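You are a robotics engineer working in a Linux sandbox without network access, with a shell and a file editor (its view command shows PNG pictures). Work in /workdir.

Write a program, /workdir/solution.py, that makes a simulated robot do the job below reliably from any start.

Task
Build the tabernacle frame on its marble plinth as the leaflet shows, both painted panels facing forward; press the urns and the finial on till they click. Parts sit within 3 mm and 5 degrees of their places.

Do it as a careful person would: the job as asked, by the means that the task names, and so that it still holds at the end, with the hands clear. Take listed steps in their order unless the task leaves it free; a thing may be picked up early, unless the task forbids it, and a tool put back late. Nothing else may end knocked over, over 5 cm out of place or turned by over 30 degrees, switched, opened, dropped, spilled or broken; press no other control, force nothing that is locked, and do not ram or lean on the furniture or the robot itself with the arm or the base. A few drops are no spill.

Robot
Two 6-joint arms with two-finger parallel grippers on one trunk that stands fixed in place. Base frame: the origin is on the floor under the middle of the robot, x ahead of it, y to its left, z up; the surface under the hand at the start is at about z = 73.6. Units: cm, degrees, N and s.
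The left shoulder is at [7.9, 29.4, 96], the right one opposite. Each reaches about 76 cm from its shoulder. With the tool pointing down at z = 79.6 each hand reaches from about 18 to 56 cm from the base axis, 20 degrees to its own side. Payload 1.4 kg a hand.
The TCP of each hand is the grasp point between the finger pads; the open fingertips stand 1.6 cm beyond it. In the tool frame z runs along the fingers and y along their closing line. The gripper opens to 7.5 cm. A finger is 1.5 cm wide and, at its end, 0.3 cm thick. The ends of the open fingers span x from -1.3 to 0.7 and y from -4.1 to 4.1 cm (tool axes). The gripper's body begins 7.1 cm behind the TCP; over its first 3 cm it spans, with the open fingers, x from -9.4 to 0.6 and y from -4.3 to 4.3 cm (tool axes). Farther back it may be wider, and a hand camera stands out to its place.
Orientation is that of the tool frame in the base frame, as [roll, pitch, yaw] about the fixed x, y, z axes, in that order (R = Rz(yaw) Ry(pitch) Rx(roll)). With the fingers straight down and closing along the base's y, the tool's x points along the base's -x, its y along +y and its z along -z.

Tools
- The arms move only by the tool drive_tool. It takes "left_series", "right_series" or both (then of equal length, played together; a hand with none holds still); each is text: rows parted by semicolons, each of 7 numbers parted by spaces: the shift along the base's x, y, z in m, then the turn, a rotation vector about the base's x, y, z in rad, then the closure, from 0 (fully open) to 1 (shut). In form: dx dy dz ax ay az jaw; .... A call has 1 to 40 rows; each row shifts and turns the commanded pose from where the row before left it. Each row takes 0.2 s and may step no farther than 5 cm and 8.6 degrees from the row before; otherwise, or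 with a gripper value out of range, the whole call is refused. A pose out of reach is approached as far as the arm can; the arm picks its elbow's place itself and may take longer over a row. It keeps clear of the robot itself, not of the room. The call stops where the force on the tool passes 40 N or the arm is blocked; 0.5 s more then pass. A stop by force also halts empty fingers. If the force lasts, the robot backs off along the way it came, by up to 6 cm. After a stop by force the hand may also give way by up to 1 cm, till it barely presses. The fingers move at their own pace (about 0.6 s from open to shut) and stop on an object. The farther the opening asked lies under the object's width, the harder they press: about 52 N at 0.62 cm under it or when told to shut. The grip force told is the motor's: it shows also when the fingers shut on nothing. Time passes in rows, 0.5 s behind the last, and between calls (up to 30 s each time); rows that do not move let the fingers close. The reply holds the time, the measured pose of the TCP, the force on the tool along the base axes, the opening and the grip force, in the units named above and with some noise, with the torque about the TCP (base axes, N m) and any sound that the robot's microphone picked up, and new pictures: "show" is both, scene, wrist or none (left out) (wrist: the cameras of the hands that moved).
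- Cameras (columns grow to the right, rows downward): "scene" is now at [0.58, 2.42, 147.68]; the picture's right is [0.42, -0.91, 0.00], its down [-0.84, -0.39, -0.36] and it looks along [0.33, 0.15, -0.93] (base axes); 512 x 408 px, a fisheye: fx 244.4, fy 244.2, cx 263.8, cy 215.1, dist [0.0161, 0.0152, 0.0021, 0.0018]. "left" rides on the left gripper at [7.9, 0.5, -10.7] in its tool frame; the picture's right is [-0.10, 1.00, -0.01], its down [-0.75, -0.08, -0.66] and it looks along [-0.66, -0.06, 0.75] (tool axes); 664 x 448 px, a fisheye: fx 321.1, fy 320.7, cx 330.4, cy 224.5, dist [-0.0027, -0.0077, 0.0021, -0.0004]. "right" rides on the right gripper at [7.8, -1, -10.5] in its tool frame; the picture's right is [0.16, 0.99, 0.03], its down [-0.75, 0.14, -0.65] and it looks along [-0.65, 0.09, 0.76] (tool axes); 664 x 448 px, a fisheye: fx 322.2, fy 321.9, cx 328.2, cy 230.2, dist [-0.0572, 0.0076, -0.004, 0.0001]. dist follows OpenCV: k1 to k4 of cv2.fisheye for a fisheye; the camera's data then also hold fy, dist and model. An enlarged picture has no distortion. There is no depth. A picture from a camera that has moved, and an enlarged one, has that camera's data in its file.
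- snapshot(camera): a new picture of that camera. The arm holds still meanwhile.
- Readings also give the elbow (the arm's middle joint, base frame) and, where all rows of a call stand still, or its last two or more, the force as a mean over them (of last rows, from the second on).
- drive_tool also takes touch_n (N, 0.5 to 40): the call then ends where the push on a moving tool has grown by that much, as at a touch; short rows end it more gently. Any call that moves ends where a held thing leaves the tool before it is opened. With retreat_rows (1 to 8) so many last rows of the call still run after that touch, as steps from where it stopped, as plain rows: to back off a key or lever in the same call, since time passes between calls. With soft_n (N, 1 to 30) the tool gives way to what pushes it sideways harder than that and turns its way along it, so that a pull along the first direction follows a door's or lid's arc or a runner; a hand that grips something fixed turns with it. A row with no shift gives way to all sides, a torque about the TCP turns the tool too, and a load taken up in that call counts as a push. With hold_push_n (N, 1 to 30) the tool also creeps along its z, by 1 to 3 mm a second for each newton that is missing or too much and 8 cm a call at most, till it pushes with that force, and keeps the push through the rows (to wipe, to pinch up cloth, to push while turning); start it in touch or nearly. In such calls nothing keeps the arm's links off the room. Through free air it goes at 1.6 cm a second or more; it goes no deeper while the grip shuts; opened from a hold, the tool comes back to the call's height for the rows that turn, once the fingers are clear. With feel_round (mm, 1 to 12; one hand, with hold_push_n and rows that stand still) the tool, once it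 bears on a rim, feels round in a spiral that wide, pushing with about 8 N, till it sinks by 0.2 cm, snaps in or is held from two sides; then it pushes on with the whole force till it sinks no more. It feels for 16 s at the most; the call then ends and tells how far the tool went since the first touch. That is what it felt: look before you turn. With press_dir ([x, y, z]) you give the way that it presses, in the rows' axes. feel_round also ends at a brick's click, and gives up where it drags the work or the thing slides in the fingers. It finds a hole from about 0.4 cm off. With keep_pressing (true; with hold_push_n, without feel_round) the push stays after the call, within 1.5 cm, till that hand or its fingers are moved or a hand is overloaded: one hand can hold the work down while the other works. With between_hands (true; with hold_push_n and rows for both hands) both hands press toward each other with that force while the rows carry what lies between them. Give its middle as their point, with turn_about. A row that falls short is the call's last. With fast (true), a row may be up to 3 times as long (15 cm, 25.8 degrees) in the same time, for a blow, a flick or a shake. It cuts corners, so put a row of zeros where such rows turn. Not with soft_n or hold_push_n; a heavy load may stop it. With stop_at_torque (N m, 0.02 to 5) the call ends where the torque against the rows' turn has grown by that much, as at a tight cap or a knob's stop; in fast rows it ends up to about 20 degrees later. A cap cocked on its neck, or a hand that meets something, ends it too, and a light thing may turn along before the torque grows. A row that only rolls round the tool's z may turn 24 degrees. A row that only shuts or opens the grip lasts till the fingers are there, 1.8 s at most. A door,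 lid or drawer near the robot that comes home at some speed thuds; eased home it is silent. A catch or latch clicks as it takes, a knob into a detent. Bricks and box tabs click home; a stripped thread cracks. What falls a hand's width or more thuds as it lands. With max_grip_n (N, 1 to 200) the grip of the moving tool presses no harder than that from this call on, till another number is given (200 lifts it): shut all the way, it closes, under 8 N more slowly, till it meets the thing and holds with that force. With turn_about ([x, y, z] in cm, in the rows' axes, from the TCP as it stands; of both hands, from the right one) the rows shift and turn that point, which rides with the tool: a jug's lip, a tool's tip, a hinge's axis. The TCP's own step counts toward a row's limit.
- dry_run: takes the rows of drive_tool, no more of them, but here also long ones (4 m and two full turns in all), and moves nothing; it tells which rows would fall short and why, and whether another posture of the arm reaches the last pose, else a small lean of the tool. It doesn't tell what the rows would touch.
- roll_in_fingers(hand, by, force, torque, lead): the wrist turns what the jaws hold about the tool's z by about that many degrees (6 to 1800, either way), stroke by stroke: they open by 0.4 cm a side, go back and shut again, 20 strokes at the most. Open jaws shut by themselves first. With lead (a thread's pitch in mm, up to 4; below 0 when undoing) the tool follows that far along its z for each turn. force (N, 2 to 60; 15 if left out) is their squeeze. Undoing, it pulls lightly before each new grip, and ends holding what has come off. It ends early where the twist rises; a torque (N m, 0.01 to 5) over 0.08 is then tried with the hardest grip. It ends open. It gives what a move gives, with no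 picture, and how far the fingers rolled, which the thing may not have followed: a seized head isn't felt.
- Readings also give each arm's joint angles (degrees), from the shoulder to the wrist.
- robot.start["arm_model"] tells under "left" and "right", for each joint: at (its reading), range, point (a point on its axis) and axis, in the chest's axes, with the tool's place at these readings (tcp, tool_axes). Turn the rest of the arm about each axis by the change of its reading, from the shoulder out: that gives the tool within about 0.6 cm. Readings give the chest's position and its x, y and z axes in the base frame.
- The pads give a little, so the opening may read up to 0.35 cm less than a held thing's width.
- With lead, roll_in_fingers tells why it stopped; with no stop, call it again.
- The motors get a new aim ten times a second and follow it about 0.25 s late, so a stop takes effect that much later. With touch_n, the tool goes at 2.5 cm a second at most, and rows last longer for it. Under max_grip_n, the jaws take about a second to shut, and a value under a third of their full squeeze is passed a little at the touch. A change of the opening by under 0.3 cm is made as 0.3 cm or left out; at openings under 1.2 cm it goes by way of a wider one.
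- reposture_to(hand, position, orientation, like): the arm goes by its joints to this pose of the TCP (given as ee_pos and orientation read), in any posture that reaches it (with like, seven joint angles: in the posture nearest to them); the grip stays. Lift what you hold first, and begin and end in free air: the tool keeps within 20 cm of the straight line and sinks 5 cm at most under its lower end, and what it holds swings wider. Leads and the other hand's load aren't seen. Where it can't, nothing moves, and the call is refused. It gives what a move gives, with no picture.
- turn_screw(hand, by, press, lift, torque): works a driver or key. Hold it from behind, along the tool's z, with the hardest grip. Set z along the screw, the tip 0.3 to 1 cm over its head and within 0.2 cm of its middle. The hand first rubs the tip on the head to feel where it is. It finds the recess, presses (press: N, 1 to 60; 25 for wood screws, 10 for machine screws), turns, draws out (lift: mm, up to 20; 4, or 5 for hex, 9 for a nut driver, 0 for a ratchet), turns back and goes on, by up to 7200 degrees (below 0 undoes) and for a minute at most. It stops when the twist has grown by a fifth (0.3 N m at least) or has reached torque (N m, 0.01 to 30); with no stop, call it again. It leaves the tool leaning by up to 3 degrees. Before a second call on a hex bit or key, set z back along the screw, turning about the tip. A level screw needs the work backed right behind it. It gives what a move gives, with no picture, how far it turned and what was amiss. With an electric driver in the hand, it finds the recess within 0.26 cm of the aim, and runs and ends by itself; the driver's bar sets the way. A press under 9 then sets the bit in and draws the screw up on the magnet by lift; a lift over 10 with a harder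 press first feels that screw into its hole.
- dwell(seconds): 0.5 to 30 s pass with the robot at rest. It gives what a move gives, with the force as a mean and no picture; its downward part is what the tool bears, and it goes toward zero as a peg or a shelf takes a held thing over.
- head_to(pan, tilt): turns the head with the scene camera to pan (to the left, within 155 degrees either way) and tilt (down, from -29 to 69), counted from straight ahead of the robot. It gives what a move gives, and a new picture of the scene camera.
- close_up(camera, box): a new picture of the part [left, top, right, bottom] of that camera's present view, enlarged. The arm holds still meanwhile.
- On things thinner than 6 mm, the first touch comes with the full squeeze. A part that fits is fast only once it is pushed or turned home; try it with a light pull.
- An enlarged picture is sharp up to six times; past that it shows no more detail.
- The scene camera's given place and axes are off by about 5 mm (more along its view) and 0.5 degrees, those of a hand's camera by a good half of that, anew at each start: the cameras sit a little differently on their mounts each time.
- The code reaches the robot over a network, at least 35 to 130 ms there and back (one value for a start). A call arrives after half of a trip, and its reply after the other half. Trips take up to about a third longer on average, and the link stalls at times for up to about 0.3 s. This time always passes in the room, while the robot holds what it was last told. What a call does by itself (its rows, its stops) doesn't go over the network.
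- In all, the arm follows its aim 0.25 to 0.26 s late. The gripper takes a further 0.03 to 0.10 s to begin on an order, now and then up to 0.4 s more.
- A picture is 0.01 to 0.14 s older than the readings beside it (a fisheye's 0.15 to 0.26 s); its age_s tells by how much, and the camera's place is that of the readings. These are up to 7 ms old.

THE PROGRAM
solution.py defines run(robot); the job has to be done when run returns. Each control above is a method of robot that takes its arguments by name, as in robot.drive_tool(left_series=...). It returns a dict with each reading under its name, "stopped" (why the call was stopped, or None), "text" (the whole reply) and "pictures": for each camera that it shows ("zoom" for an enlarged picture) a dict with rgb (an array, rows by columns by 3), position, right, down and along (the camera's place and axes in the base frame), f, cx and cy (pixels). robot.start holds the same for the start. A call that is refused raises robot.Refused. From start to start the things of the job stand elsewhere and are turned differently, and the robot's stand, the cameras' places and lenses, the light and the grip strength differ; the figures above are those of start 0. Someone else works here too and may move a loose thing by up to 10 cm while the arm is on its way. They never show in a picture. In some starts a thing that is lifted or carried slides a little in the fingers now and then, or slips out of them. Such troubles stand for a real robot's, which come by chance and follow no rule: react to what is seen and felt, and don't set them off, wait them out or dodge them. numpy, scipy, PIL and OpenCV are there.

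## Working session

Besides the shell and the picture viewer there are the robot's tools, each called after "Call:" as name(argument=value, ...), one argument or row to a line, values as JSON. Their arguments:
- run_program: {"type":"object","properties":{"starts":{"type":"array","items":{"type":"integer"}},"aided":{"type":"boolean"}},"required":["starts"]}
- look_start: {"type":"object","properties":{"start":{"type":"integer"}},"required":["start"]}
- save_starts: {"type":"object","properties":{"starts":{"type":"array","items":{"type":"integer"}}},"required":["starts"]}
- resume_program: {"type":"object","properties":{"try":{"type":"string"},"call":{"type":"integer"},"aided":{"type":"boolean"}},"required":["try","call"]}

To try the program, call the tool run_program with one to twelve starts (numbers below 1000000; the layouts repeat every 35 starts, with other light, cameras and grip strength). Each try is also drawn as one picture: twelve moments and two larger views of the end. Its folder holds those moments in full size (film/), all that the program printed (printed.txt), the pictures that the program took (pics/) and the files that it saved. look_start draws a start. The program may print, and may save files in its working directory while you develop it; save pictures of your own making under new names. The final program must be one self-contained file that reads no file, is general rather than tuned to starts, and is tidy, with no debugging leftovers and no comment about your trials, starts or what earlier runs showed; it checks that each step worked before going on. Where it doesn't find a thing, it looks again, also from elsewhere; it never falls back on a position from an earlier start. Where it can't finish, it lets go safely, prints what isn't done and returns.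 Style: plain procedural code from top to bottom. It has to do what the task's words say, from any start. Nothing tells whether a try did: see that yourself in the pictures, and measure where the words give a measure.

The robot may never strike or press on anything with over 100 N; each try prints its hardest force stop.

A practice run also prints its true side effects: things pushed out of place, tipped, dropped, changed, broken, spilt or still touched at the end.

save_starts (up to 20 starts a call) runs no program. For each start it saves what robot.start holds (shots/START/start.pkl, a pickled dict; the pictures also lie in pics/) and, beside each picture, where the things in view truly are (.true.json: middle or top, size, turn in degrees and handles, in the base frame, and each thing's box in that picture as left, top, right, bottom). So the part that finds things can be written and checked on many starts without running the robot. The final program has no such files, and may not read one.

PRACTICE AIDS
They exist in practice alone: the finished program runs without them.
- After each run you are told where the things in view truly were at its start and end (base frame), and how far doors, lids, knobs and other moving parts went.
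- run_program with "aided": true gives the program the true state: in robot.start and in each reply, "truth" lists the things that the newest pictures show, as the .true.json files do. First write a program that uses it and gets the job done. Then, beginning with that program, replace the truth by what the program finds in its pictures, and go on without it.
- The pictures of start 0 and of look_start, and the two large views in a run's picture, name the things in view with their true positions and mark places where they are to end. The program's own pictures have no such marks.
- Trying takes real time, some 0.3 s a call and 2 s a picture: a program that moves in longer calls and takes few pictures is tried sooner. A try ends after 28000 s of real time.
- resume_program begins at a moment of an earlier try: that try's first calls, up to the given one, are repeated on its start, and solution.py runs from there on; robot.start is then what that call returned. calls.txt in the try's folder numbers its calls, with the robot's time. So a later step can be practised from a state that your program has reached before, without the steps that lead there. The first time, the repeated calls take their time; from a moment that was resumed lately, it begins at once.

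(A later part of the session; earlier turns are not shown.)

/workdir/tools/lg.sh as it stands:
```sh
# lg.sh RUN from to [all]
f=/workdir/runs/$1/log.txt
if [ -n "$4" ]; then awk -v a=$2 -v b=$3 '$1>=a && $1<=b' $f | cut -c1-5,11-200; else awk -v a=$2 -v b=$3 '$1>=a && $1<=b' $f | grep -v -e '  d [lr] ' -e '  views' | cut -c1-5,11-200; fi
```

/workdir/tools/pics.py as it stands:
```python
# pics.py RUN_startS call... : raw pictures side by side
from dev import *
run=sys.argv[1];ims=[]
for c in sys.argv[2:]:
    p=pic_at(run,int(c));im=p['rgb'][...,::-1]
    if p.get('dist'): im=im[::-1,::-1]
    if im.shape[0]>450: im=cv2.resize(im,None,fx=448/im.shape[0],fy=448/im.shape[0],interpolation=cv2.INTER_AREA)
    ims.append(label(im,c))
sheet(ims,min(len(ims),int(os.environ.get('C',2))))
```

```bash
cd /workdir/tools && bash lg.sh 043_start58 362 392 all | cut -c1-150 | grep -v find; python pics.py 043_start58 $(grep ' look ' ../runs/043_start58/log.txt | awk '$1>363 && $1<392 {print $1}' | head -4)
```

```text
 362        d r F 12 [-3.85 -0.07  2.66] miss [0.39 0.12 0.17] 0.8 [ 3. -0. -2.] [-13.   9. 151. -57.  78.  -8.] 
 363    look right [-13.   9. 151. -57.  78.  -8.] m0.83 d0.05 a0.07
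 363  dump pedestal
 363  == pedestal 41 right True w0.8 tilt 62 60
 365        d r F 44 [25.23 10.63 -7.12] miss [-0.25 -0.07  0.41] 0.1 [-4. -1.  0.] [  6.  59.  75. -22.  95. -25.] 
 366    look right [  6.  59.  75. -22.  95. -25.] m0.90 d0.22 a0.05
 367        d r F 4 [ 0.49  0.12 -0.46] miss [-0.08 -0.04  0.01] 0.2 [-7. -1.  1.] [  6.  60.  73. -22.  95. -25.] 
 368        d r F 8 [ 4.12  0.14 -1.9 ] miss [ 0.12  0.01 -0.  ] 0.1 [-10.  -1.   2.] [  6.  74.  50. -12.  95. -26.] 
 369    look right [  6.  74.  50. -12.  95. -26.] m0.79 d0.55 a0.16
 369  >> Setback: the right arm cannot reach that far
 370        d r F 39 [-50.52   1.85  53.44] miss [ 0.   -0.11 -0.24] 0.6 [-0.  2.  2.] [ 15. -35.  75.  50.  89.  -1.] 
 379  dump pedestal
 379  == pedestal 48 right True w0.8 tilt 65 60
 380        d r F 38 [ 46.03  -1.41 -51.83] miss [0.08 0.19 0.33] 0.4 [-3. -0.  1.] [  9.  62.  74. -26. 103. -34.] 
 381    look right [  9.  62.  74. -26. 103. -34.] m0.89 d0.18 a0.08
 382        d r F 8 [ 4.19 -0.46 -2.11] miss [0.04 0.13 0.52] 1.1 [-11.  -1.   3.] [  8.  74.  53. -19. 101. -34.] 
 383        d r F 4 [-0.04 -0.13 -0.51] miss [0.17 0.1  0.49] 0.8 [-4. -0.  1.] [  8.  74.  52. -18. 101. -34.] 
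 384        d r F 4 [-0.16 -0.1  -0.49] miss [0.3  0.1  0.46] 0.8 [-8. -1.  3.] [  8.  75.  51. -18. 101. -34.] 
 385        d r F 4 [-0.3  -0.1  -0.46] miss [0.32 0.05 0.41] 1.0 [3. 1. 2.] [  8.  75.  51. -18. 101. -34.] 
 386    look right [  8.  75.  51. -18. 101. -34.] m0.76 d0.59 a0.14
 387        d r F 4 [ 0.58 -0.56 -0.37] miss [-0.01  0.28  0.41] 0.6 [-9. -1.  4.] [  8.  77.  47. -15. 102. -35.] 
 388        d r F 4 [ 0.01 -0.27 -0.4 ] miss [0.16 0.14 0.4 ] 0.5 [-3.  1.  3.] [  8.  78.  46. -15. 101. -35.] 
 389        d r F 4 [-0.16 -0.14 -0.4 ] miss [0.16 0.12 0.36] 0.6 [-2.  0.  3.] [  8.  78.  46. -15. 101. -35.] 
 390        d r F 3 [0. 0. 0.] miss [-0.66 -0.73 -1.29] 2.7 [0. 1. 3.] [  7.  77.  47. -14. 101. -35.] 
 390  >> Setback: the fingers missed the pedestal
 391        d r F 4 [ 0. -0. -0.] miss [0. 0. 0.] 0.0 [-4.  0.  3.] [  7.  77.  47. -14. 101. -35.] 
 392        d r F 4 [ 0. -0. -0.] miss [0. 0. 0.] 0.0 [-4. -0.  3.] [  7.  77.  47. -14. 101. -35.] 
```

View /workdir/v/a.png

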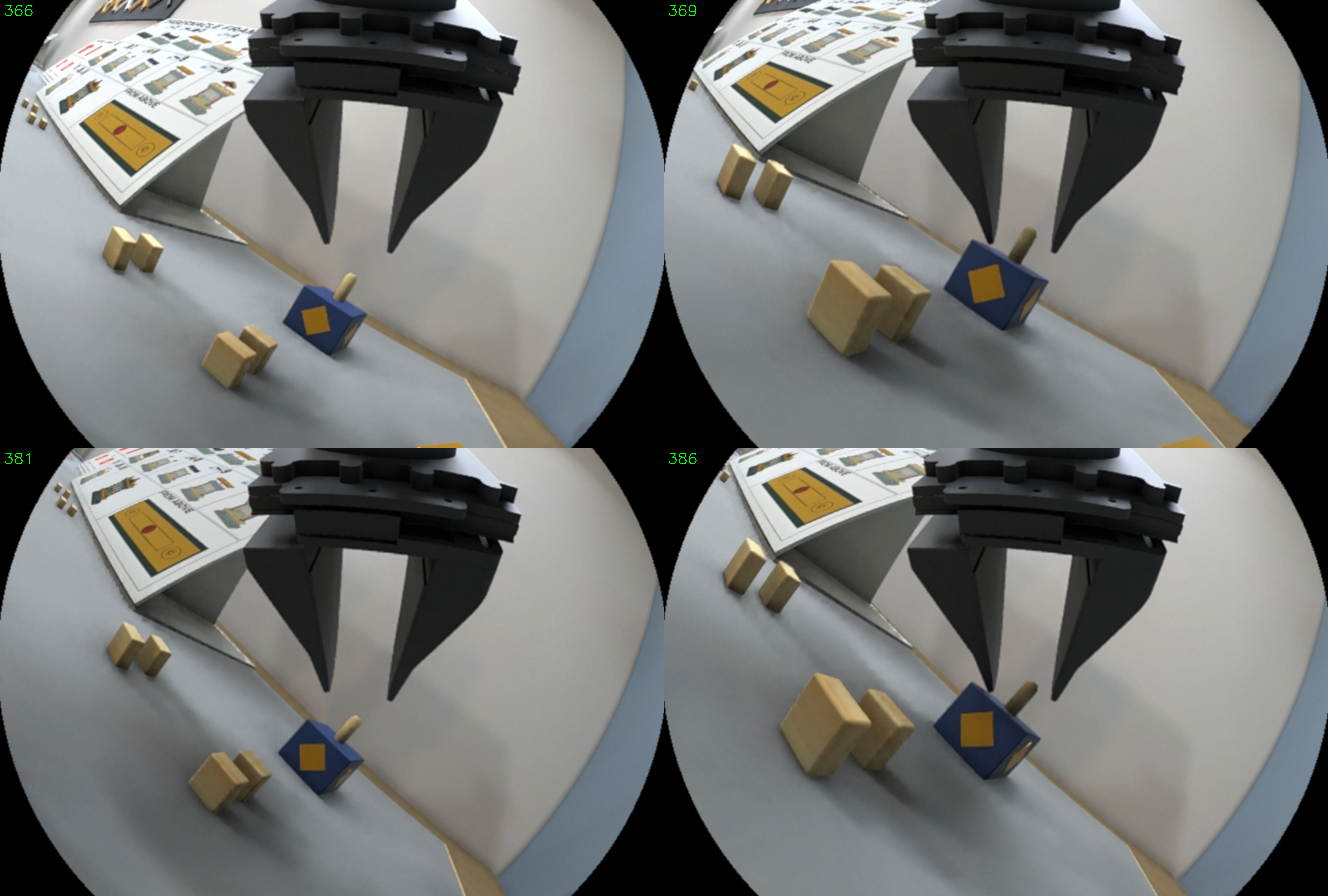

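```bash
cd /workdir/tools; cat ../src/10_geom.py ../src/30_camera.py | grep -v '^$' | sed -n 1,200p
```

```text
# ---------------------------------------------------------------- poses
X, Y, Z = np.eye(3)
inverse = np.linalg.inv
def length(v):
    return np.sqrt(dot(v, v))
def unit(v):
    return v / np.maximum(length(v), 1e-12)[..., None]
def dot(a, b):
    return np.einsum('...k,...k->...', a, b)
def pose(axes, position):
    matrix = np.eye(4)
    matrix[:3, :3], matrix[:3, 3] = axes, position
    return matrix
def shift(offset):
    return pose(np.eye(3), offset)
def turn(vector, about=np.zeros(3)):
    """Rotation by a rotation vector in degrees, about a point."""
    axes = Rotation.from_rotvec(vector, degrees=True).as_matrix()
    return pose(axes, about - axes @ about)
def turn_between(start, end):
    return Rotation.from_matrix(end[:3, :3] @ start[:3, :3].T).as_rotvec(degrees=True)
def moved(matrix, points):
    return np.asarray(points, float) @ matrix[:3, :3].T + matrix[:3, 3]
def angle(a, b):
    return np.degrees(np.arccos(np.clip(dot(unit(a), unit(b)), -1, 1)))
def heading(v):
    return np.degrees(np.arctan2(v[..., 1], v[..., 0]))
def compass(count):
    a = np.arange(count) * 2 * np.pi / count
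    return np.stack([np.cos(a), np.sin(a), 0 * a], -1)
def spaced(a, b, step):
    """Points along a segment, none of them on its ends."""
    count = int(length(b - a) / step) + 1
    return a + ((np.arange(count) + 0.5) / count)[:, None] * (b - a)
# ---------------------------------------------------------------- pictures
# Brightness and two hues; the hues weigh more, as shadows leave them alone.
TONES = np.float32([[0.22, 0.22, 0.22], [1.0, -1.0, 0.0], [0.5, 0.5, -1.0]]).T
def camera_pose(picture):
    axes = np.stack([picture['right'], picture['down'], picture['along']], 1)
    return pose(Rotation.from_matrix(axes).as_matrix(), picture['position'])
def make_view(picture, camera, balls=np.zeros((0, 4))):
    """A picture made ready for fitting. The camera is a dict that holds its pose; the balls stand for the arms."""
    rgb = cv2.GaussianBlur(picture['rgb'].astype(np.float32), (0, 0), 0.8) + 30
    return {'camera': camera, 'balls': balls, 'size': np.array(rgb.shape[1::-1]), 'dist': picture.get('dist'),
            'focal': np.array([picture['f'], picture.get('fy', picture['f'])]),
            'centre': np.array([picture['cx'], picture['cy']]) - 0.5, 'rgb': rgb, 'tones': np.log(rgb) @ TONES}
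def mosaic(tiles, focal=950):
    """One picture from enlarged pictures that share their camera's axes."""
    corners = np.array([(np.outer((0, 1), t['rgb'].shape[1::-1]) - [t['cx'], t['cy']]) * focal / t['f'] for t in tiles])
    low = corners[:, 0].min(0)
    size = (corners[:, 1].max(0) - low).astype(int)
    total = np.zeros((size[1], size[0], 4), np.float32)
    for tile, corner in zip(tiles, corners[:, 0] - low):
        ratio = focal / tile['f']
        feather = np.outer(*(np.bartlett(n) for n in tile['rgb'].shape[:2]))[..., None]
        total += cv2.warpAffine(np.dstack([tile['rgb'] * feather, feather]).astype(np.float32),
                                np.c_[ratio * np.eye(2), corner + (ratio - 1) / 2], size)
    return dict(tiles[0], rgb=total[..., :3] / np.maximum(total[..., 3:], 1e-9), f=focal, cx=-low[0], cy=-low[1])
def eye_of(view):
    return view['camera']['pose'][:3, 3]
def lens_stretch(view, off):
    return 1 + sum(k * np.minimum(off, 1.3) ** (2 * n + 2) for n, k in enumerate(view['dist']))
def project(view, points):
    local = moved(inverse(view['camera']['pose']), points)
    if view['dist'] is None:
        flat = local[..., :2] / np.maximum(local[..., 2:], 1e-3)
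    else:
        off = np.arctan2(length(local[..., :2]), local[..., 2])
        flat = unit(local[..., :2]) * (off * lens_stretch(view, off))[..., None]
    return view['centre'] + view['focal'] * flat
def sight_lines(view, pixels):
    flat = (np.asarray(pixels) - view['centre']) / view['focal']
    if view['dist'] is not None:
        off = bent = length(flat)
        for _ in range(4):
            off = bent / lens_stretch(view, off)
        flat = unit(flat) * np.tan(np.minimum(off, 1.5))[..., None]
    return unit(flat @ view['camera']['pose'][:3, :2].T + view['camera']['pose'][:3, 2])
def on_level(view, pixels, z):
    """Where the sight lines through the pixels meet a height."""
    lines = sight_lines(view, pixels)
    return eye_of(view) + lines * (z - eye_of(view)[2]) / np.minimum(lines[..., 2:], -0.01)
def in_frame(view, pixels, border=3):
    inside = ((pixels > border) & (pixels < view['size'] - 1 - border)).all(-1)
    if view['dist'] is not None:
        inside &= length((pixels - view['centre']) / view['focal']) < 0.98
    return inside
def sample(image, pixels):
    flat = pixels.reshape(-1, 2).astype(np.float32)
    padded = np.resize(flat, (len(flat) // 1024 + 1, 1024, 2)) if len(flat) else np.zeros((1, 1, 2), np.float32)
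    values = cv2.remap(image, padded, None, cv2.INTER_LINEAR, borderMode=cv2.BORDER_REPLICATE)
    return values.reshape(-1, *image.shape[2:])[:len(flat)].reshape(pixels.shape[:-1] + image.shape[2:])
def hidden(eye, points, things, balls):
    """Which of the points have one of the things or balls between them and the eye."""
    far = length(points - eye)
    rays = (points - eye) / far[:, None]
    def shadowed(spheres):
        middles, radii = spheres[:, :3] - eye, spheres[:, 3]
        depth = rays @ middles.T
        return (dot(middles, middles) - depth ** 2 < radii ** 2) & (depth - radii < far[:, None]) & (depth > -radii)
    covered = shadowed(balls[length(balls[:, :3] - eye) > balls[:, 3] + 1.5] + [0, 0, 0, 0.2]).any(1)
    spheres = np.array([[*middle_of(thing), thing['shape']['radius']] for thing in things]).reshape(-1, 4)
    for thing, near in zip(things, shadowed(spheres).T):
        near = np.flatnonzero(near & ~covered)
        if len(near):
            normals, offsets = thing['shape']['planes'][..., :3], thing['shape']['planes'][..., 3]
            outside = normals @ ((eye - thing['pose'][:3, 3]) @ thing['pose'][:3, :3]) + offsets - thing.get('halo', 0)
            rate = normals @ (rays[near] @ thing['pose'][:3, :3]).T + 1e-12
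            meet = -outside[..., None] / rate
            enter = np.where(rate < 0, meet, 0.0).max(1)
            leave = np.where(rate > 0, meet, np.inf).min(1)
            covered[near] = (np.minimum(leave, far[near]) - enter > 0.08).any(0)
    return covered
def middle_of(thing):
    return moved(thing['pose'], thing['shape']['middle'])
def visible(view, points, things):
    """The numbers of those points that a view shows."""
    keep = np.flatnonzero(in_frame(view, project(view, points)))
    return keep[~hidden(eye_of(view), points[keep], things, view['balls'])] if len(keep) else keep
def contour(thing, eye):
    """Points, tangents and weights of the edges that a thing turns to an eye, and the way out of its outline."""
    eye = moved(inverse(thing['pose']), eye)
    point, tangent, first, second, bevel = np.split(thing['shape']['edges'], [3, 6, 9, 12], 1)
    sight = unit(eye - point)
    facing = np.sort([dot(first, sight), dot(second, sight)], 0)
    between, across = unit(first + second), unit(np.cross(tangent, sight))
    outline = facing[0] < 0
    across = across * (np.sign(dot(across, between)) * outline)[:, None]
    point = point + bevel * np.where(outline[:, None], across, between)
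    bend = dot(first, second)
    weight = np.where(outline | (bend > 0.999), 1.0, 0.3 * (bend < 0.75)) * (facing[1] > 0.12)
    in_shade = np.minimum(first @ thing['pose'][2, :3], second @ thing['pose'][2, :3]) < -0.9
    weight *= np.where((np.abs(facing[0]) < 0.06) | in_shade, 0.3, 1)
    points, tangents, weights, ways_out = [point], [tangent], [weight], [across]
    centre, radius, outward, upward = np.split(thing['shape']['flanks'], [3, 4, 5], 1)
    level = (eye - centre) * [1, 1, 0]
    cosine = (radius - upward * (eye - centre)[:, 2:] / outward) / length(level)[:, None]
    for side in (-1, 1):
        out = cosine * unit(level) + side * np.sqrt(np.maximum(1 - cosine ** 2, 0)) * np.cross(Z, unit(level))
        points.append(centre + radius * out)
        tangents.append(outward * Z - upward * out)
        weights.append(1.0 * (np.abs(cosine[:, 0]) < 0.9))
        ways_out.append(outward * out + upward * Z)
    weights = np.concatenate(weights)
    shown, axes = np.flatnonzero(weights), thing['pose'][:3, :3]
    return (moved(thing['pose'], np.vstack(points)[shown]), np.vstack(tangents)[shown] @ axes.T, weights[shown],
            np.vstack(ways_out)[shown] @ axes.T)
def seen_contour(view, thing, things):
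    found = contour(thing, eye_of(view))
    keep = visible(view, found[0], things)
    return [column[keep] for column in found]
def seen_skin(view, thing, things):
    """Points and paints of the surface that a view shows."""
    skin = thing['shape']['skin']
    points, normals = moved(thing['pose'], skin[:, :3]), skin[:, 3:6] @ thing['pose'][:3, :3].T
    facing = np.flatnonzero((dot(normals, unit(eye_of(view) - points)) > 0.3) & (skin[:, 6] != PLAIN))
    keep = facing[visible(view, points[facing], things)]
    return points[keep], skin[keep, 6].astype(int)
def pixel_normals(view, points, tangents):
    pixels = project(view, points)
    along = unit(project(view, points + 0.01 * tangents) - pixels)
    return pixels, along[:, ::-1] * [1, -1]
def edge_candidates(view, pixels, normals, reach, count=4):
    """Offsets along each normal at which the picture has an edge running the right way, and their strengths."""
    steps = np.arange(-reach - 2, reach + 3)
    along = normals[:, ::-1] * [1, -1]
    line = pixels[:, None] + steps[:, None] * normals[:, None]
    before, on, after = (sample(view['rgb'], line + k * along[:, None]) for k in (-1.5, 0, 1.5))
    profile = (before + on + after) / 3
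    slope = (profile[:, 2:] - profile[:, :-2]) / 2
    left, peak, right, sideways = (length(change / profile[:, 2:-2] @ TONES) for change in
                                   (slope[:, :-2], slope[:, 1:-1], slope[:, 2:], (after - before)[:, 2:-2] / 3))
    vertex = 0.5 * (right - left) / np.maximum(2 * peak - left - right, 1e-6)
    strength = np.where((np.abs(vertex) < 0.75) & (peak > 0.012) & (peak > 1.5 * sideways), peak, 0)
    strength[:, 1:][strength[:, :-1] > 0] = 0
    offset = steps[2:-2] + vertex * (strength > 0)
    top = np.argsort(-strength, 1)[:, :count]
    return np.take_along_axis(offset, top, 1), np.take_along_axis(strength, top, 1)
def edge_field(view, blur):
    """Edge directions as doubled angles, nearly independent of contrast."""
    fields = view.setdefault('fields', {})
    if blur not in fields:
        gx, gy = (cv2.Sobel(view['tones'], cv2.CV_32F, 1 - k, k, scale=1 / 8) for k in range(2))
        xx, yy, xy = dot(gx, gx), dot(gy, gy), dot(gx, gy)
        fields[blur] = cv2.GaussianBlur(np.dstack([xx - yy, 2 * xy]) / (xx + yy + 0.03 ** 2)[..., None], (0, 0), blur)
    return fields[blur]
def best_shift(view, found, blur, reach):
    """How well a contour covers the edges when best shifted, by up to so many pixels, and that shift."""
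    points, tangents, weights = (column[::len(column) // 300 + 1] for column in found[:3])
    pixels, normals = pixel_normals(view, points, tangents)
    doubled = np.stack([normals[:, 0] ** 2 - normals[:, 1] ** 2, 2 * normals[:, 0] * normals[:, 1]], 1)
    count = int(reach / blur) + 1
    shifts = blur * np.mgrid[-count:count + 1, -count:count + 1].reshape(2, -1).T
    scores = np.einsum('snk,nk->s', sample(edge_field(view, blur), pixels + shifts[:, None]), doubled * weights[:, None])
    scores = scores / (weights.sum() + 5) - 1e-4 * length(shifts)
    return scores.max(), shifts[scores.argmax()]
def best(entries):
    return max(entries, key=lambda entry: entry[0])
```

```bash
cd /workdir && wc -l src/*.py && cat src/80_plan.py
```

```text
    16 src/00_head.py
    61 src/10_geom.py
   113 src/20_shapes.py
   124 src/25_kit.py
   210 src/30_camera.py
    98 src/40_fit.py
   223 src/50_find.py
   160 src/60_arm.py
    68 src/62_body.py
   255 src/65_move.py
   166 src/70_look.py
   268 src/80_plan.py
   168 src/82_stock.py
   335 src/85_skill.py
   108 src/90_run.py
  2373 total

# ---------------------------------------------------------------- choosing grips

# The leaflet's steps after the plinth: kind, place along the plinth, height of its foot,
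# and how far it slides down onto its seat.
STEPS = [[('apron', 0, 1.4, 0.6)], [('pedestal', end * SPAN, 2, 1.2) for end in ENDS], [('sill', 0, 5, 2)],
         [('base', end * SPAN, 6.2, 0.8) for end in ENDS], [('column', end * SPAN, 7.8, 0.9) for end in ENDS],
         [('landscape', 0, 5.4, 0.8)], [('capital', end * SPAN, 17, 2.5) for end in ENDS], [('frieze', 0, 18.6, 0.9)],
         [('cornice', 0, 20.8, 1.9)], [('pediment', 0, 21.8, 0.8)],
         [('finial', 0, 25.4, 0.9)], [('urn', end * URN_SPAN, 21.8, 0.9) for end in ENDS]]

# A capital is let go this far up its peg, as the landscape leaves the fingers no room lower down.
SLIDE = {'capital': 1.1}

ONE_WAY, TWO_WAYS, FOUR_WAYS, ALL_ROUND = ([yaw * Z for yaw in range(0, 360, step)] for step in (360, 180, 90, 30))

# Where the fingers can pinch each kind: x, z, the height of the face below, the width,
# the turns of the closing line from y, and how much less that pinch is liked.
PINCHES = {
    'apron': [(x, 2.5, 0, 0.8, TWO_WAYS, abs(x) / 3) for x in (0, -3.8, 3.8)],
    'landscape': [(x, z, 0, 1, TWO_WAYS, abs(x) / 3) for x in (0, -3.8, 3.8) for z in (11.7, 8)],
    'sill': [(x, 0.6, 0, 5.2, TWO_WAYS if x else ONE_WAY, x / 2) for x in (0, 4, 8)],
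    'cornice': [(x, 0.55, 0, 5.6, TWO_WAYS if x else ONE_WAY, x / 2) for x in (0, 4, 8)]
    + [(TENON_SPAN, 1.45, 1, 0.8, FOUR_WAYS, 10)],
    'frieze': [(x, 1.2, 0, 3.8, TWO_WAYS if x else ONE_WAY, x / 2) for x in (0, 3.5, 7)]
    + [(URN_SPAN, 3.1, 2.2, 0.8, ALL_ROUND, 20)],
    'pediment': [(0, 1.9, 0, 2.4, ONE_WAY, 0), (3, 1.3, 0, 2.4, TWO_WAYS, 1), (5.4, 0.6, 0, 2.4, TWO_WAYS, 20),
                 (0, 4.05, 3.6, 0.8, ALL_ROUND[:6], 12)],
    'column': [(0, z, 0, 2.12 - 0.03 * z, ONE_WAY, abs(z - 6) / 4) for z in (8, 6, 3.5)],
    'pedestal': [(0, 1.9, 0, 3.8, ONE_WAY, 0)]
    + [(0, z, 3, 0.8, [yaw * Z for yaw in range(0, 90, 15)], cost) for z, cost in ((3.9, 5), (4.35, 12))],
    'capital': [(0, 1.2, 0, 3, ONE_WAY, 0)],
    'base': [(0, 0.6, 0, 3.04, ONE_WAY, 0), (0, 2.05, 1.6, 0.8, ONE_WAY, 8)],
    'urn': [(0, 2.2, 0, 2.38, ONE_WAY, 0), (0, 1.75, -9, 3.5, [90 * X, -90 * X], 8)],
    'finial': [(0, 1.4, 0, 2, ONE_WAY, 0), (0, 1.48, -9, 2.97, [90 * X, -90 * X], 8)],
}
SLOPES = [*range(-180, 180, 10), -58, -55, -45, 45, 55, 58]
PANELS, PRESSED = ('apron', 'landscape'), ('urn', 'finial')

# Some parts can be taken askew by up to three times these turns; they right themselves between the pads.
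SLANTS = {'apron': [4.5 * X, 2 * Z], 'landscape': [3 * X, 2 * Z], 'capital': [7 * Z],
          'pedestal': [7 * Z, 11 * X], 'base': [5.5 * X], 'pediment': [7 * Z], 'urn': [7 * X], 'finial': [7 * X]}
RACK_PLAY = {'apron': 8, 'landscape': 4}
BACK_OFF, LIFT = 4.5, 3.5
HARDEST_PUSH = 30


def opening_for(width):
    return np.clip(1.15 * width + 1.1, 2.8, FULL_OPENING)


def grips(kind, form, scale, eye):
    """Tool poses in a part's frame, with their widths and costs; a column seen end on would not show its lean."""
    found, part = [], {'shape': form, 'pose': np.eye(4)}
    for x, z, ledge, width, spins, cost in PINCHES[kind]:
        shallow = z - ledge < 1
        slopes = [slope for slope in SLOPES if abs(slope) <= (0 if ledge < 0 else 60 if ledge else 180)]
        for spin, slope, short in itertools.product(spins, slopes, [1.25] if shallow else [0, 0.7, 1.25]):
            tool = shift([x * scale, 0, z * scale]) @ turn(spin) @ turn(slope * Y) @ DOWN @ shift(-short * Z)
            finger = placed_balls(tool, FINGER)
            too_low = max(ledge * scale + 0.15 - (finger[:, 2] - finger[:, 3]).min(), 0) if abs(slope) <= 50 else 0
            if too_low < 0.45 and gaps(placed_balls(tool, PALM), [part], 1).min() > 0.3:
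                end_on = 12 * np.exp(-(angle(tool[:3, :3] @ eye, Z) / 17) ** 2) * (kind == 'column')
                insecure = (short + too_low - 0.6 * shallow) ** 2
                found.append((shift(too_low * Z) @ tool, width * scale, cost + end_on + insecure))
    return [np.array(column) for column in zip(*found)]


def symmetries(kind):
    return hinge(0 * Z, 2, np.arange(0, 360, 360 / (FOLDS[kind] or 24)))


def approaches(tools):
    """The poses that a tool passes just before and after it grips or lets go."""
    return np.stack([tools, shift(LIFT / 2 * Z) @ tools, shift(LIFT * Z) @ tools,
                     tools @ shift(-BACK_OFF / 2 * Z), tools @ shift(-BACK_OFF * Z)], -3)


def tool_costs(arm, tools, opening, things, floor):
    """How awkward these tool poses are for an arm to grip or let go in; infinite where it cannot."""
    costs = np.full(len(tools), np.inf)
    hand = hand_balls(arm, opening)
    above_floor = (tools[:, 2, :3] @ hand[:, :3].T + tools[:, 2, 3:] - 1.2 * hand[:, 3]).min(1) > floor
    usable = np.flatnonzero(above_floor & (tools[:, 2, 2] < 0.2) & (np.abs(tools[:, 2, 1]) < 0.6))
    usable = usable[joints_for(arm, tools[usable])[1] > 2]
    joints, room = joints_for(arm, approaches(tools[usable]))
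    room = np.minimum(room, 2 * wrist_reach(arm, joints) - 13).min(1)
    usable, joints, room = usable[room > 2], joints[room > 2], room[room > 2]
    if len(usable):
        balls = arm_balls(arm, joints.reshape(-1, 6), opening)
        apart, margins = arm_gaps(arm, balls, things, 1.8), np.clip(0.25 * balls[:, 3:, 3], 0.1, 0.6)
        least, spare = (gap.reshape(len(usable), -1).min(1) for gap in (apart - margins / 2, apart - margins))
        sight, bend = tools[usable, :3, :3] @ -arm['mount'][:3, 3], joints[..., 2].min(1) - arm['crook']
        tight = np.where(least > 0, 2.5 * np.maximum(1.2 - spare, 0) ** 2 + 40 * np.maximum(-spare, 0), np.inf)
        strained = 16 * np.exp(-room / 4) + (np.maximum(30 - bend, 0) / 8) ** 2 + (joints[:, 0, 4] / 50 - 1.8) ** 2
        tilted = angle(sight, -Z) / 90 + (angle(tools[usable, :3, 2], -Z) / 55) ** 2 + 6 * np.abs(tools[usable, 2, 1])
        costs[usable] = tight + strained + tilted + 15 * np.maximum(unit(sight)[:, 2], 0)
    return costs


def bites(part, tools):
    """For grips on a panel, how far off its middle the pads would meet it, and the cost of wedging it in its rack."""
    x, y, z, _ = np.moveaxis(placed_balls(tools, FINGER * [1, 0, 1, 0]), -1, 0)
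    (wide, _, high), leans = part['shape']['size'], np.arange(-16, 17, 2)
    met, depths = (np.abs(x) < wide / 2 + 0.2) & (z < high + 0.2), y + np.multiply.outer(np.radians(leans), z)
    depths = np.where(met, depths, depths[..., :1])
    spreads, upright = np.ptp(depths, axis=2), depths[len(leans) // 2]
    wedged = spreads[np.abs(leans) <= RACK_PLAY[part['kind']]].min(0) - spreads.min(0)
    cost = (10 * np.ptp(upright, axis=1) + 120 * wedged) * (1 + np.abs(tools[:, 0, 3]) ** 2 / 6)
    return (upright.min(1) + upright.max(1)) / 2, cost


def grip_table(world, part, at, choices, slants=(), offsets=(0,)):
    """For each arm and each of the grips, its cost on a part in this pose, and the tool pose that has it."""
    upright, widths, _ = choices
    spins, variants = hinge(0 * Z, 2, heading(upright[:, :3, 1] + 1e-6 * Y) - 90), []
    for offset, *counts in itertools.product(offsets, *[range(-3, 4)] * len(slants)):
        askew = spins @ turn(counts @ np.reshape(slants, (-1, 3))) @ inverse(spins) @ upright
        askew[:, :3, 3] = upright[:, :3, 3]
        off_middle, cost = bites(part, askew) if slants and part['kind'] in PANELS else (0 * widths, 0 * widths)
        askew[:, :3, 3] += offset * askew[:, :3, 1] - np.outer(off_middle, Y)
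        cost += sum(2 * abs(k) + k * k for k in counts) + 10 * abs(offset)
        variants += [(at @ turned_round @ askew, cost) for turned_round in symmetries(part['kind'])]
    tools, extra = map(np.array, zip(*variants))
    mat = world['mat']
    floor = min(mat['pose'][2, 3], moved(at, part['shape']['corners'])[:, 2].min())
    things = obstacles(world, part, world['table'], mat if floor > mat['pose'][2, 3] - 0.1 else None)
    costs = np.array([extra, extra])
    for (side, arm), width in itertools.product(enumerate(world['arms']), set(widths.round(1))):
        some = widths.round(1) == width
        batches = np.array_split(tools[:, some].reshape(-1, 4, 4), len(tools) * some.sum() // 4000 + 1)
        found = [tool_costs(arm, batch, opening_for(width), things, floor) for batch in batches]
        costs[side][:, some] += np.concatenate(found).reshape(len(tools), -1)
    return costs.min(1), tools[costs.argmin(1), np.arange(len(widths))]


def free_places(world, part, count, rests, shunned=()):
    """Poses in which a part can lie on the mat with room around it; those between the arms come first."""
    form, mat = part['shape'], world['mat']
    spots = moved(mat['pose'], world['scale'] * np.mgrid[-46:47:2, -22:8:2, 0:1].reshape(3, -1).T)
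    half = np.where(form['size'] == form['size'].max(), form['size'] / 2 - 1, 0)
    for rest in rests:
        folds = FOLDS[part['kind']] if abs(turn(rest)[2, 2]) > 0.99 else 1
        for yaw in np.arange(0, 360 / folds, 30) if folds else [0]:
            axes = (turn(yaw * Z) @ turn(rest))[:3, :3]
            balls = table((spots[:, None] + np.linspace(-half, half, 7) @ axes.T * [1, 1, 0]).reshape(-1, 3) + Z, 2)
            room = np.minimum(gaps(balls, without(blockers(world), part, mat), 6), -beyond_mat(world, balls[:, :3]).max(1))
            room = np.minimum(room, gaps(balls, shunned, 20) - 10).reshape(len(spots), -1).min(1)
            worth = np.where(room > 2, room - 0.4 * cdist(spots, [arm['foot'] for arm in world['arms']]).max(1), -np.inf)
            for _ in range(count):
                if np.isfinite(worth.max()):
                    spot = spots[worth.argmax()]
                    worth[length(spots - spot) < 13] = -np.inf
                    yield settled(world, form, axes, spot)


def pick_table(world, part):
    """The grip table of a part where it lies. Only in a tight spot is it taken off centre, or a panel askew."""
    kind, slants = part['kind'], SLANTS.get(part['kind'], [])
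    easy = grip_table(world, part, part['pose'], world['grips'][kind], [] if kind in PANELS else slants[:1])
    if easy[0].min() < 6:
        return easy
    offsets = [0] if kind in ('apron', 'pedestal') else [-0.4, 0, 0.4]
    return grip_table(world, part, part['pose'], world['grips'][kind], slants, offsets)


def grudges(world, tools):
    """Added costs for tool poses like those that went wrong."""
    costs = np.zeros(tools.shape[:-2])
    for failed in world['failures']:
        apart = (tools - failed)[..., :3, :] / [0.5, 0.5, 0.5, 3]
        costs += 8 * np.exp(-(apart ** 2).sum((-2, -1)))
    return costs


def plan_move(world, part, goals):
    """The cheapest way to bring a part to one of the goals, by way of the mat if need be: its first carry."""
    choices = world['grips'][part['kind']]
    places = [part['pose'], *goals]
    tables = [pick_table(world, part)] + [grip_table(world, part, at, choices) for at in goals]
    if not goals or np.isinf(tables[0][0]).all() or all(np.isinf(costs).all() for costs, _ in tables[1:]):
        return None
    for count, rests, enough in ((0, [], 18), (2, [0 * X], 30), (5, RESTS[part['kind']], np.inf)):
        for at in free_places(world, part, count, rests):
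            places.append(at)
            tables.append(grip_table(world, part, at, choices))
        costs = np.array([costs + grudges(world, tools) + choices[2] / 2 + 3 for costs, tools in tables])
        carries = np.array([(row + costs).min((1, 2)) for row in costs])
        total, after, _ = dijkstra(np.where(np.isfinite(carries), carries, 0), indices=range(1, len(goals) + 1),
                                   return_predecessors=True, min_only=True)
        if total[0] < enough:
            both = costs[0] + costs[after[0]]
            side, grip = np.unravel_index(both.argmin(), both.shape)
            return {'part': part, 'cost': total[0], 'arm': world['arms'][side], 'width': choices[1][grip],
                    'tool': tables[0][1][side, grip], 'grip': choices[0][grip], 'final': after[0] <= len(goals),
                    'place': tables[after[0]][1][side, grip] @ inverse(choices[0][grip])}
    return None


def loose_parts(world, kind=None):
    return [part for part in world['parts'] if 'seat' not in part and kind in (None, part['kind'])]


def plan_aside(world, part, shunned):
    """A carry that takes a part well away from some things."""
    move = plan_move(world, part, list(free_places(world, part, 4, RESTS[part['kind']][:1], shunned)))
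    return move and dict(move, final=False)


def plan_clearing(world, part, goals, depth=2):
    """A carry that takes away a neighbour that keeps the hands from a part or from its goal."""
    ends = [dict(part, pose=at) for at in (part['pose'], *goals)]
    near = [other for other in without(loose_parts(world), part)
            if gaps(table(middle_of(other), other['shape']['radius']), ends, 13) < 12]
    for group in itertools.chain(*(itertools.combinations(near, count) for count in (1, 2, 3))):
        cleared = dict(world, parts=without(world['parts'], *group))
        tables = [pick_table(cleared, part)] + [grip_table(cleared, part, at, world['grips'][part['kind']]) for at in goals]
        if all(np.isfinite(costs).any() for costs, _ in tables):
            for other in group:
                move = plan_aside(world, other, ends + [the_plinth(world)]) or plan_aside(world, other, ends)
                move = move or (depth > 1 and plan_clearing(world, other, [], depth - 1))
                if move:
                    return move
    return None


def plan_rescue(world):
    """A carry that takes a part from where the rising frame would keep the hands from it."""
    plinth, seats = the_plinth(world), open_seats(world)
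    for part in loose_parts(world):
        if not part.get('free') and length(middle_of(part) - middle_of(plinth)) < 28:
            earlier = seats[:max(k for k, seat in enumerate(seats) if seat[0] == part['kind'])]
            frame = [{'shape': world['shapes'][seat[0]], 'pose': seat_pose(world, seat)} for seat in earlier]
            now, then = (pick_table(dict(world, parts=frame_parts(world) + more), part)[0].min() for more in ([], frame))
            part['free'] = not then > now + 6
            move = not part['free'] and plan_aside(world, part, [plinth])
            if move:
                return move
    return None


def plan_step(world, seat):
    """The next carry toward filling a seat."""
    parts, goal = loose_parts(world, seat[0]), shift(SLIDE.get(seat[0], 0) * Z) @ seat_pose(world, seat)
    for plan in (plan_move, plan_clearing):
        moves = list(filter(None, (plan(world, part, [goal]) for part in parts)))
        if moves:
            return min(moves, key=lambda move: move['cost'])
    raise Setback('no hand can bring the %s to its seat' % seat[0])


def plan_press(world, part):
    """The arm and the tool pose in which the joints bend least under a push on a seated part."""
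    tools, widths, _ = world['grips'][part['kind']]
    lowest = (placed_balls(tools, FINGER) @ [0, 0, 1, -1]).min(1)
    tools = tools[(widths == widths[0]) & (lowest > 0.65) & (lowest < 1.4)]
    tools = np.vstack(part['pose'] @ symmetries(part['kind'])[:, None] @ tools)
    options = []
    for arm in world['arms']:
        joints = joints_for(arm, tools)[0]
        lead = HARDEST_PUSH * overdrive(arm, joints, part['pose'][:3, 3])
        beyond = np.maximum(joints + lead - arm['limits'][:, 1] + 2, 0).max(1)
        costs = tool_costs(arm, tools, opening_for(widths[0]), obstacles(world, part), 0)
        costs += np.abs(lead[:, 3:]).max(1) / 2 + beyond + grudges(world, tools)
        options.append((-costs.min(), arm, tools[costs.argmin()], widths[0]))
    if np.isinf(best(options)[0]):
        raise Setback('no hand can press the %s' % part['kind'])
    return best(options)[1:]
```

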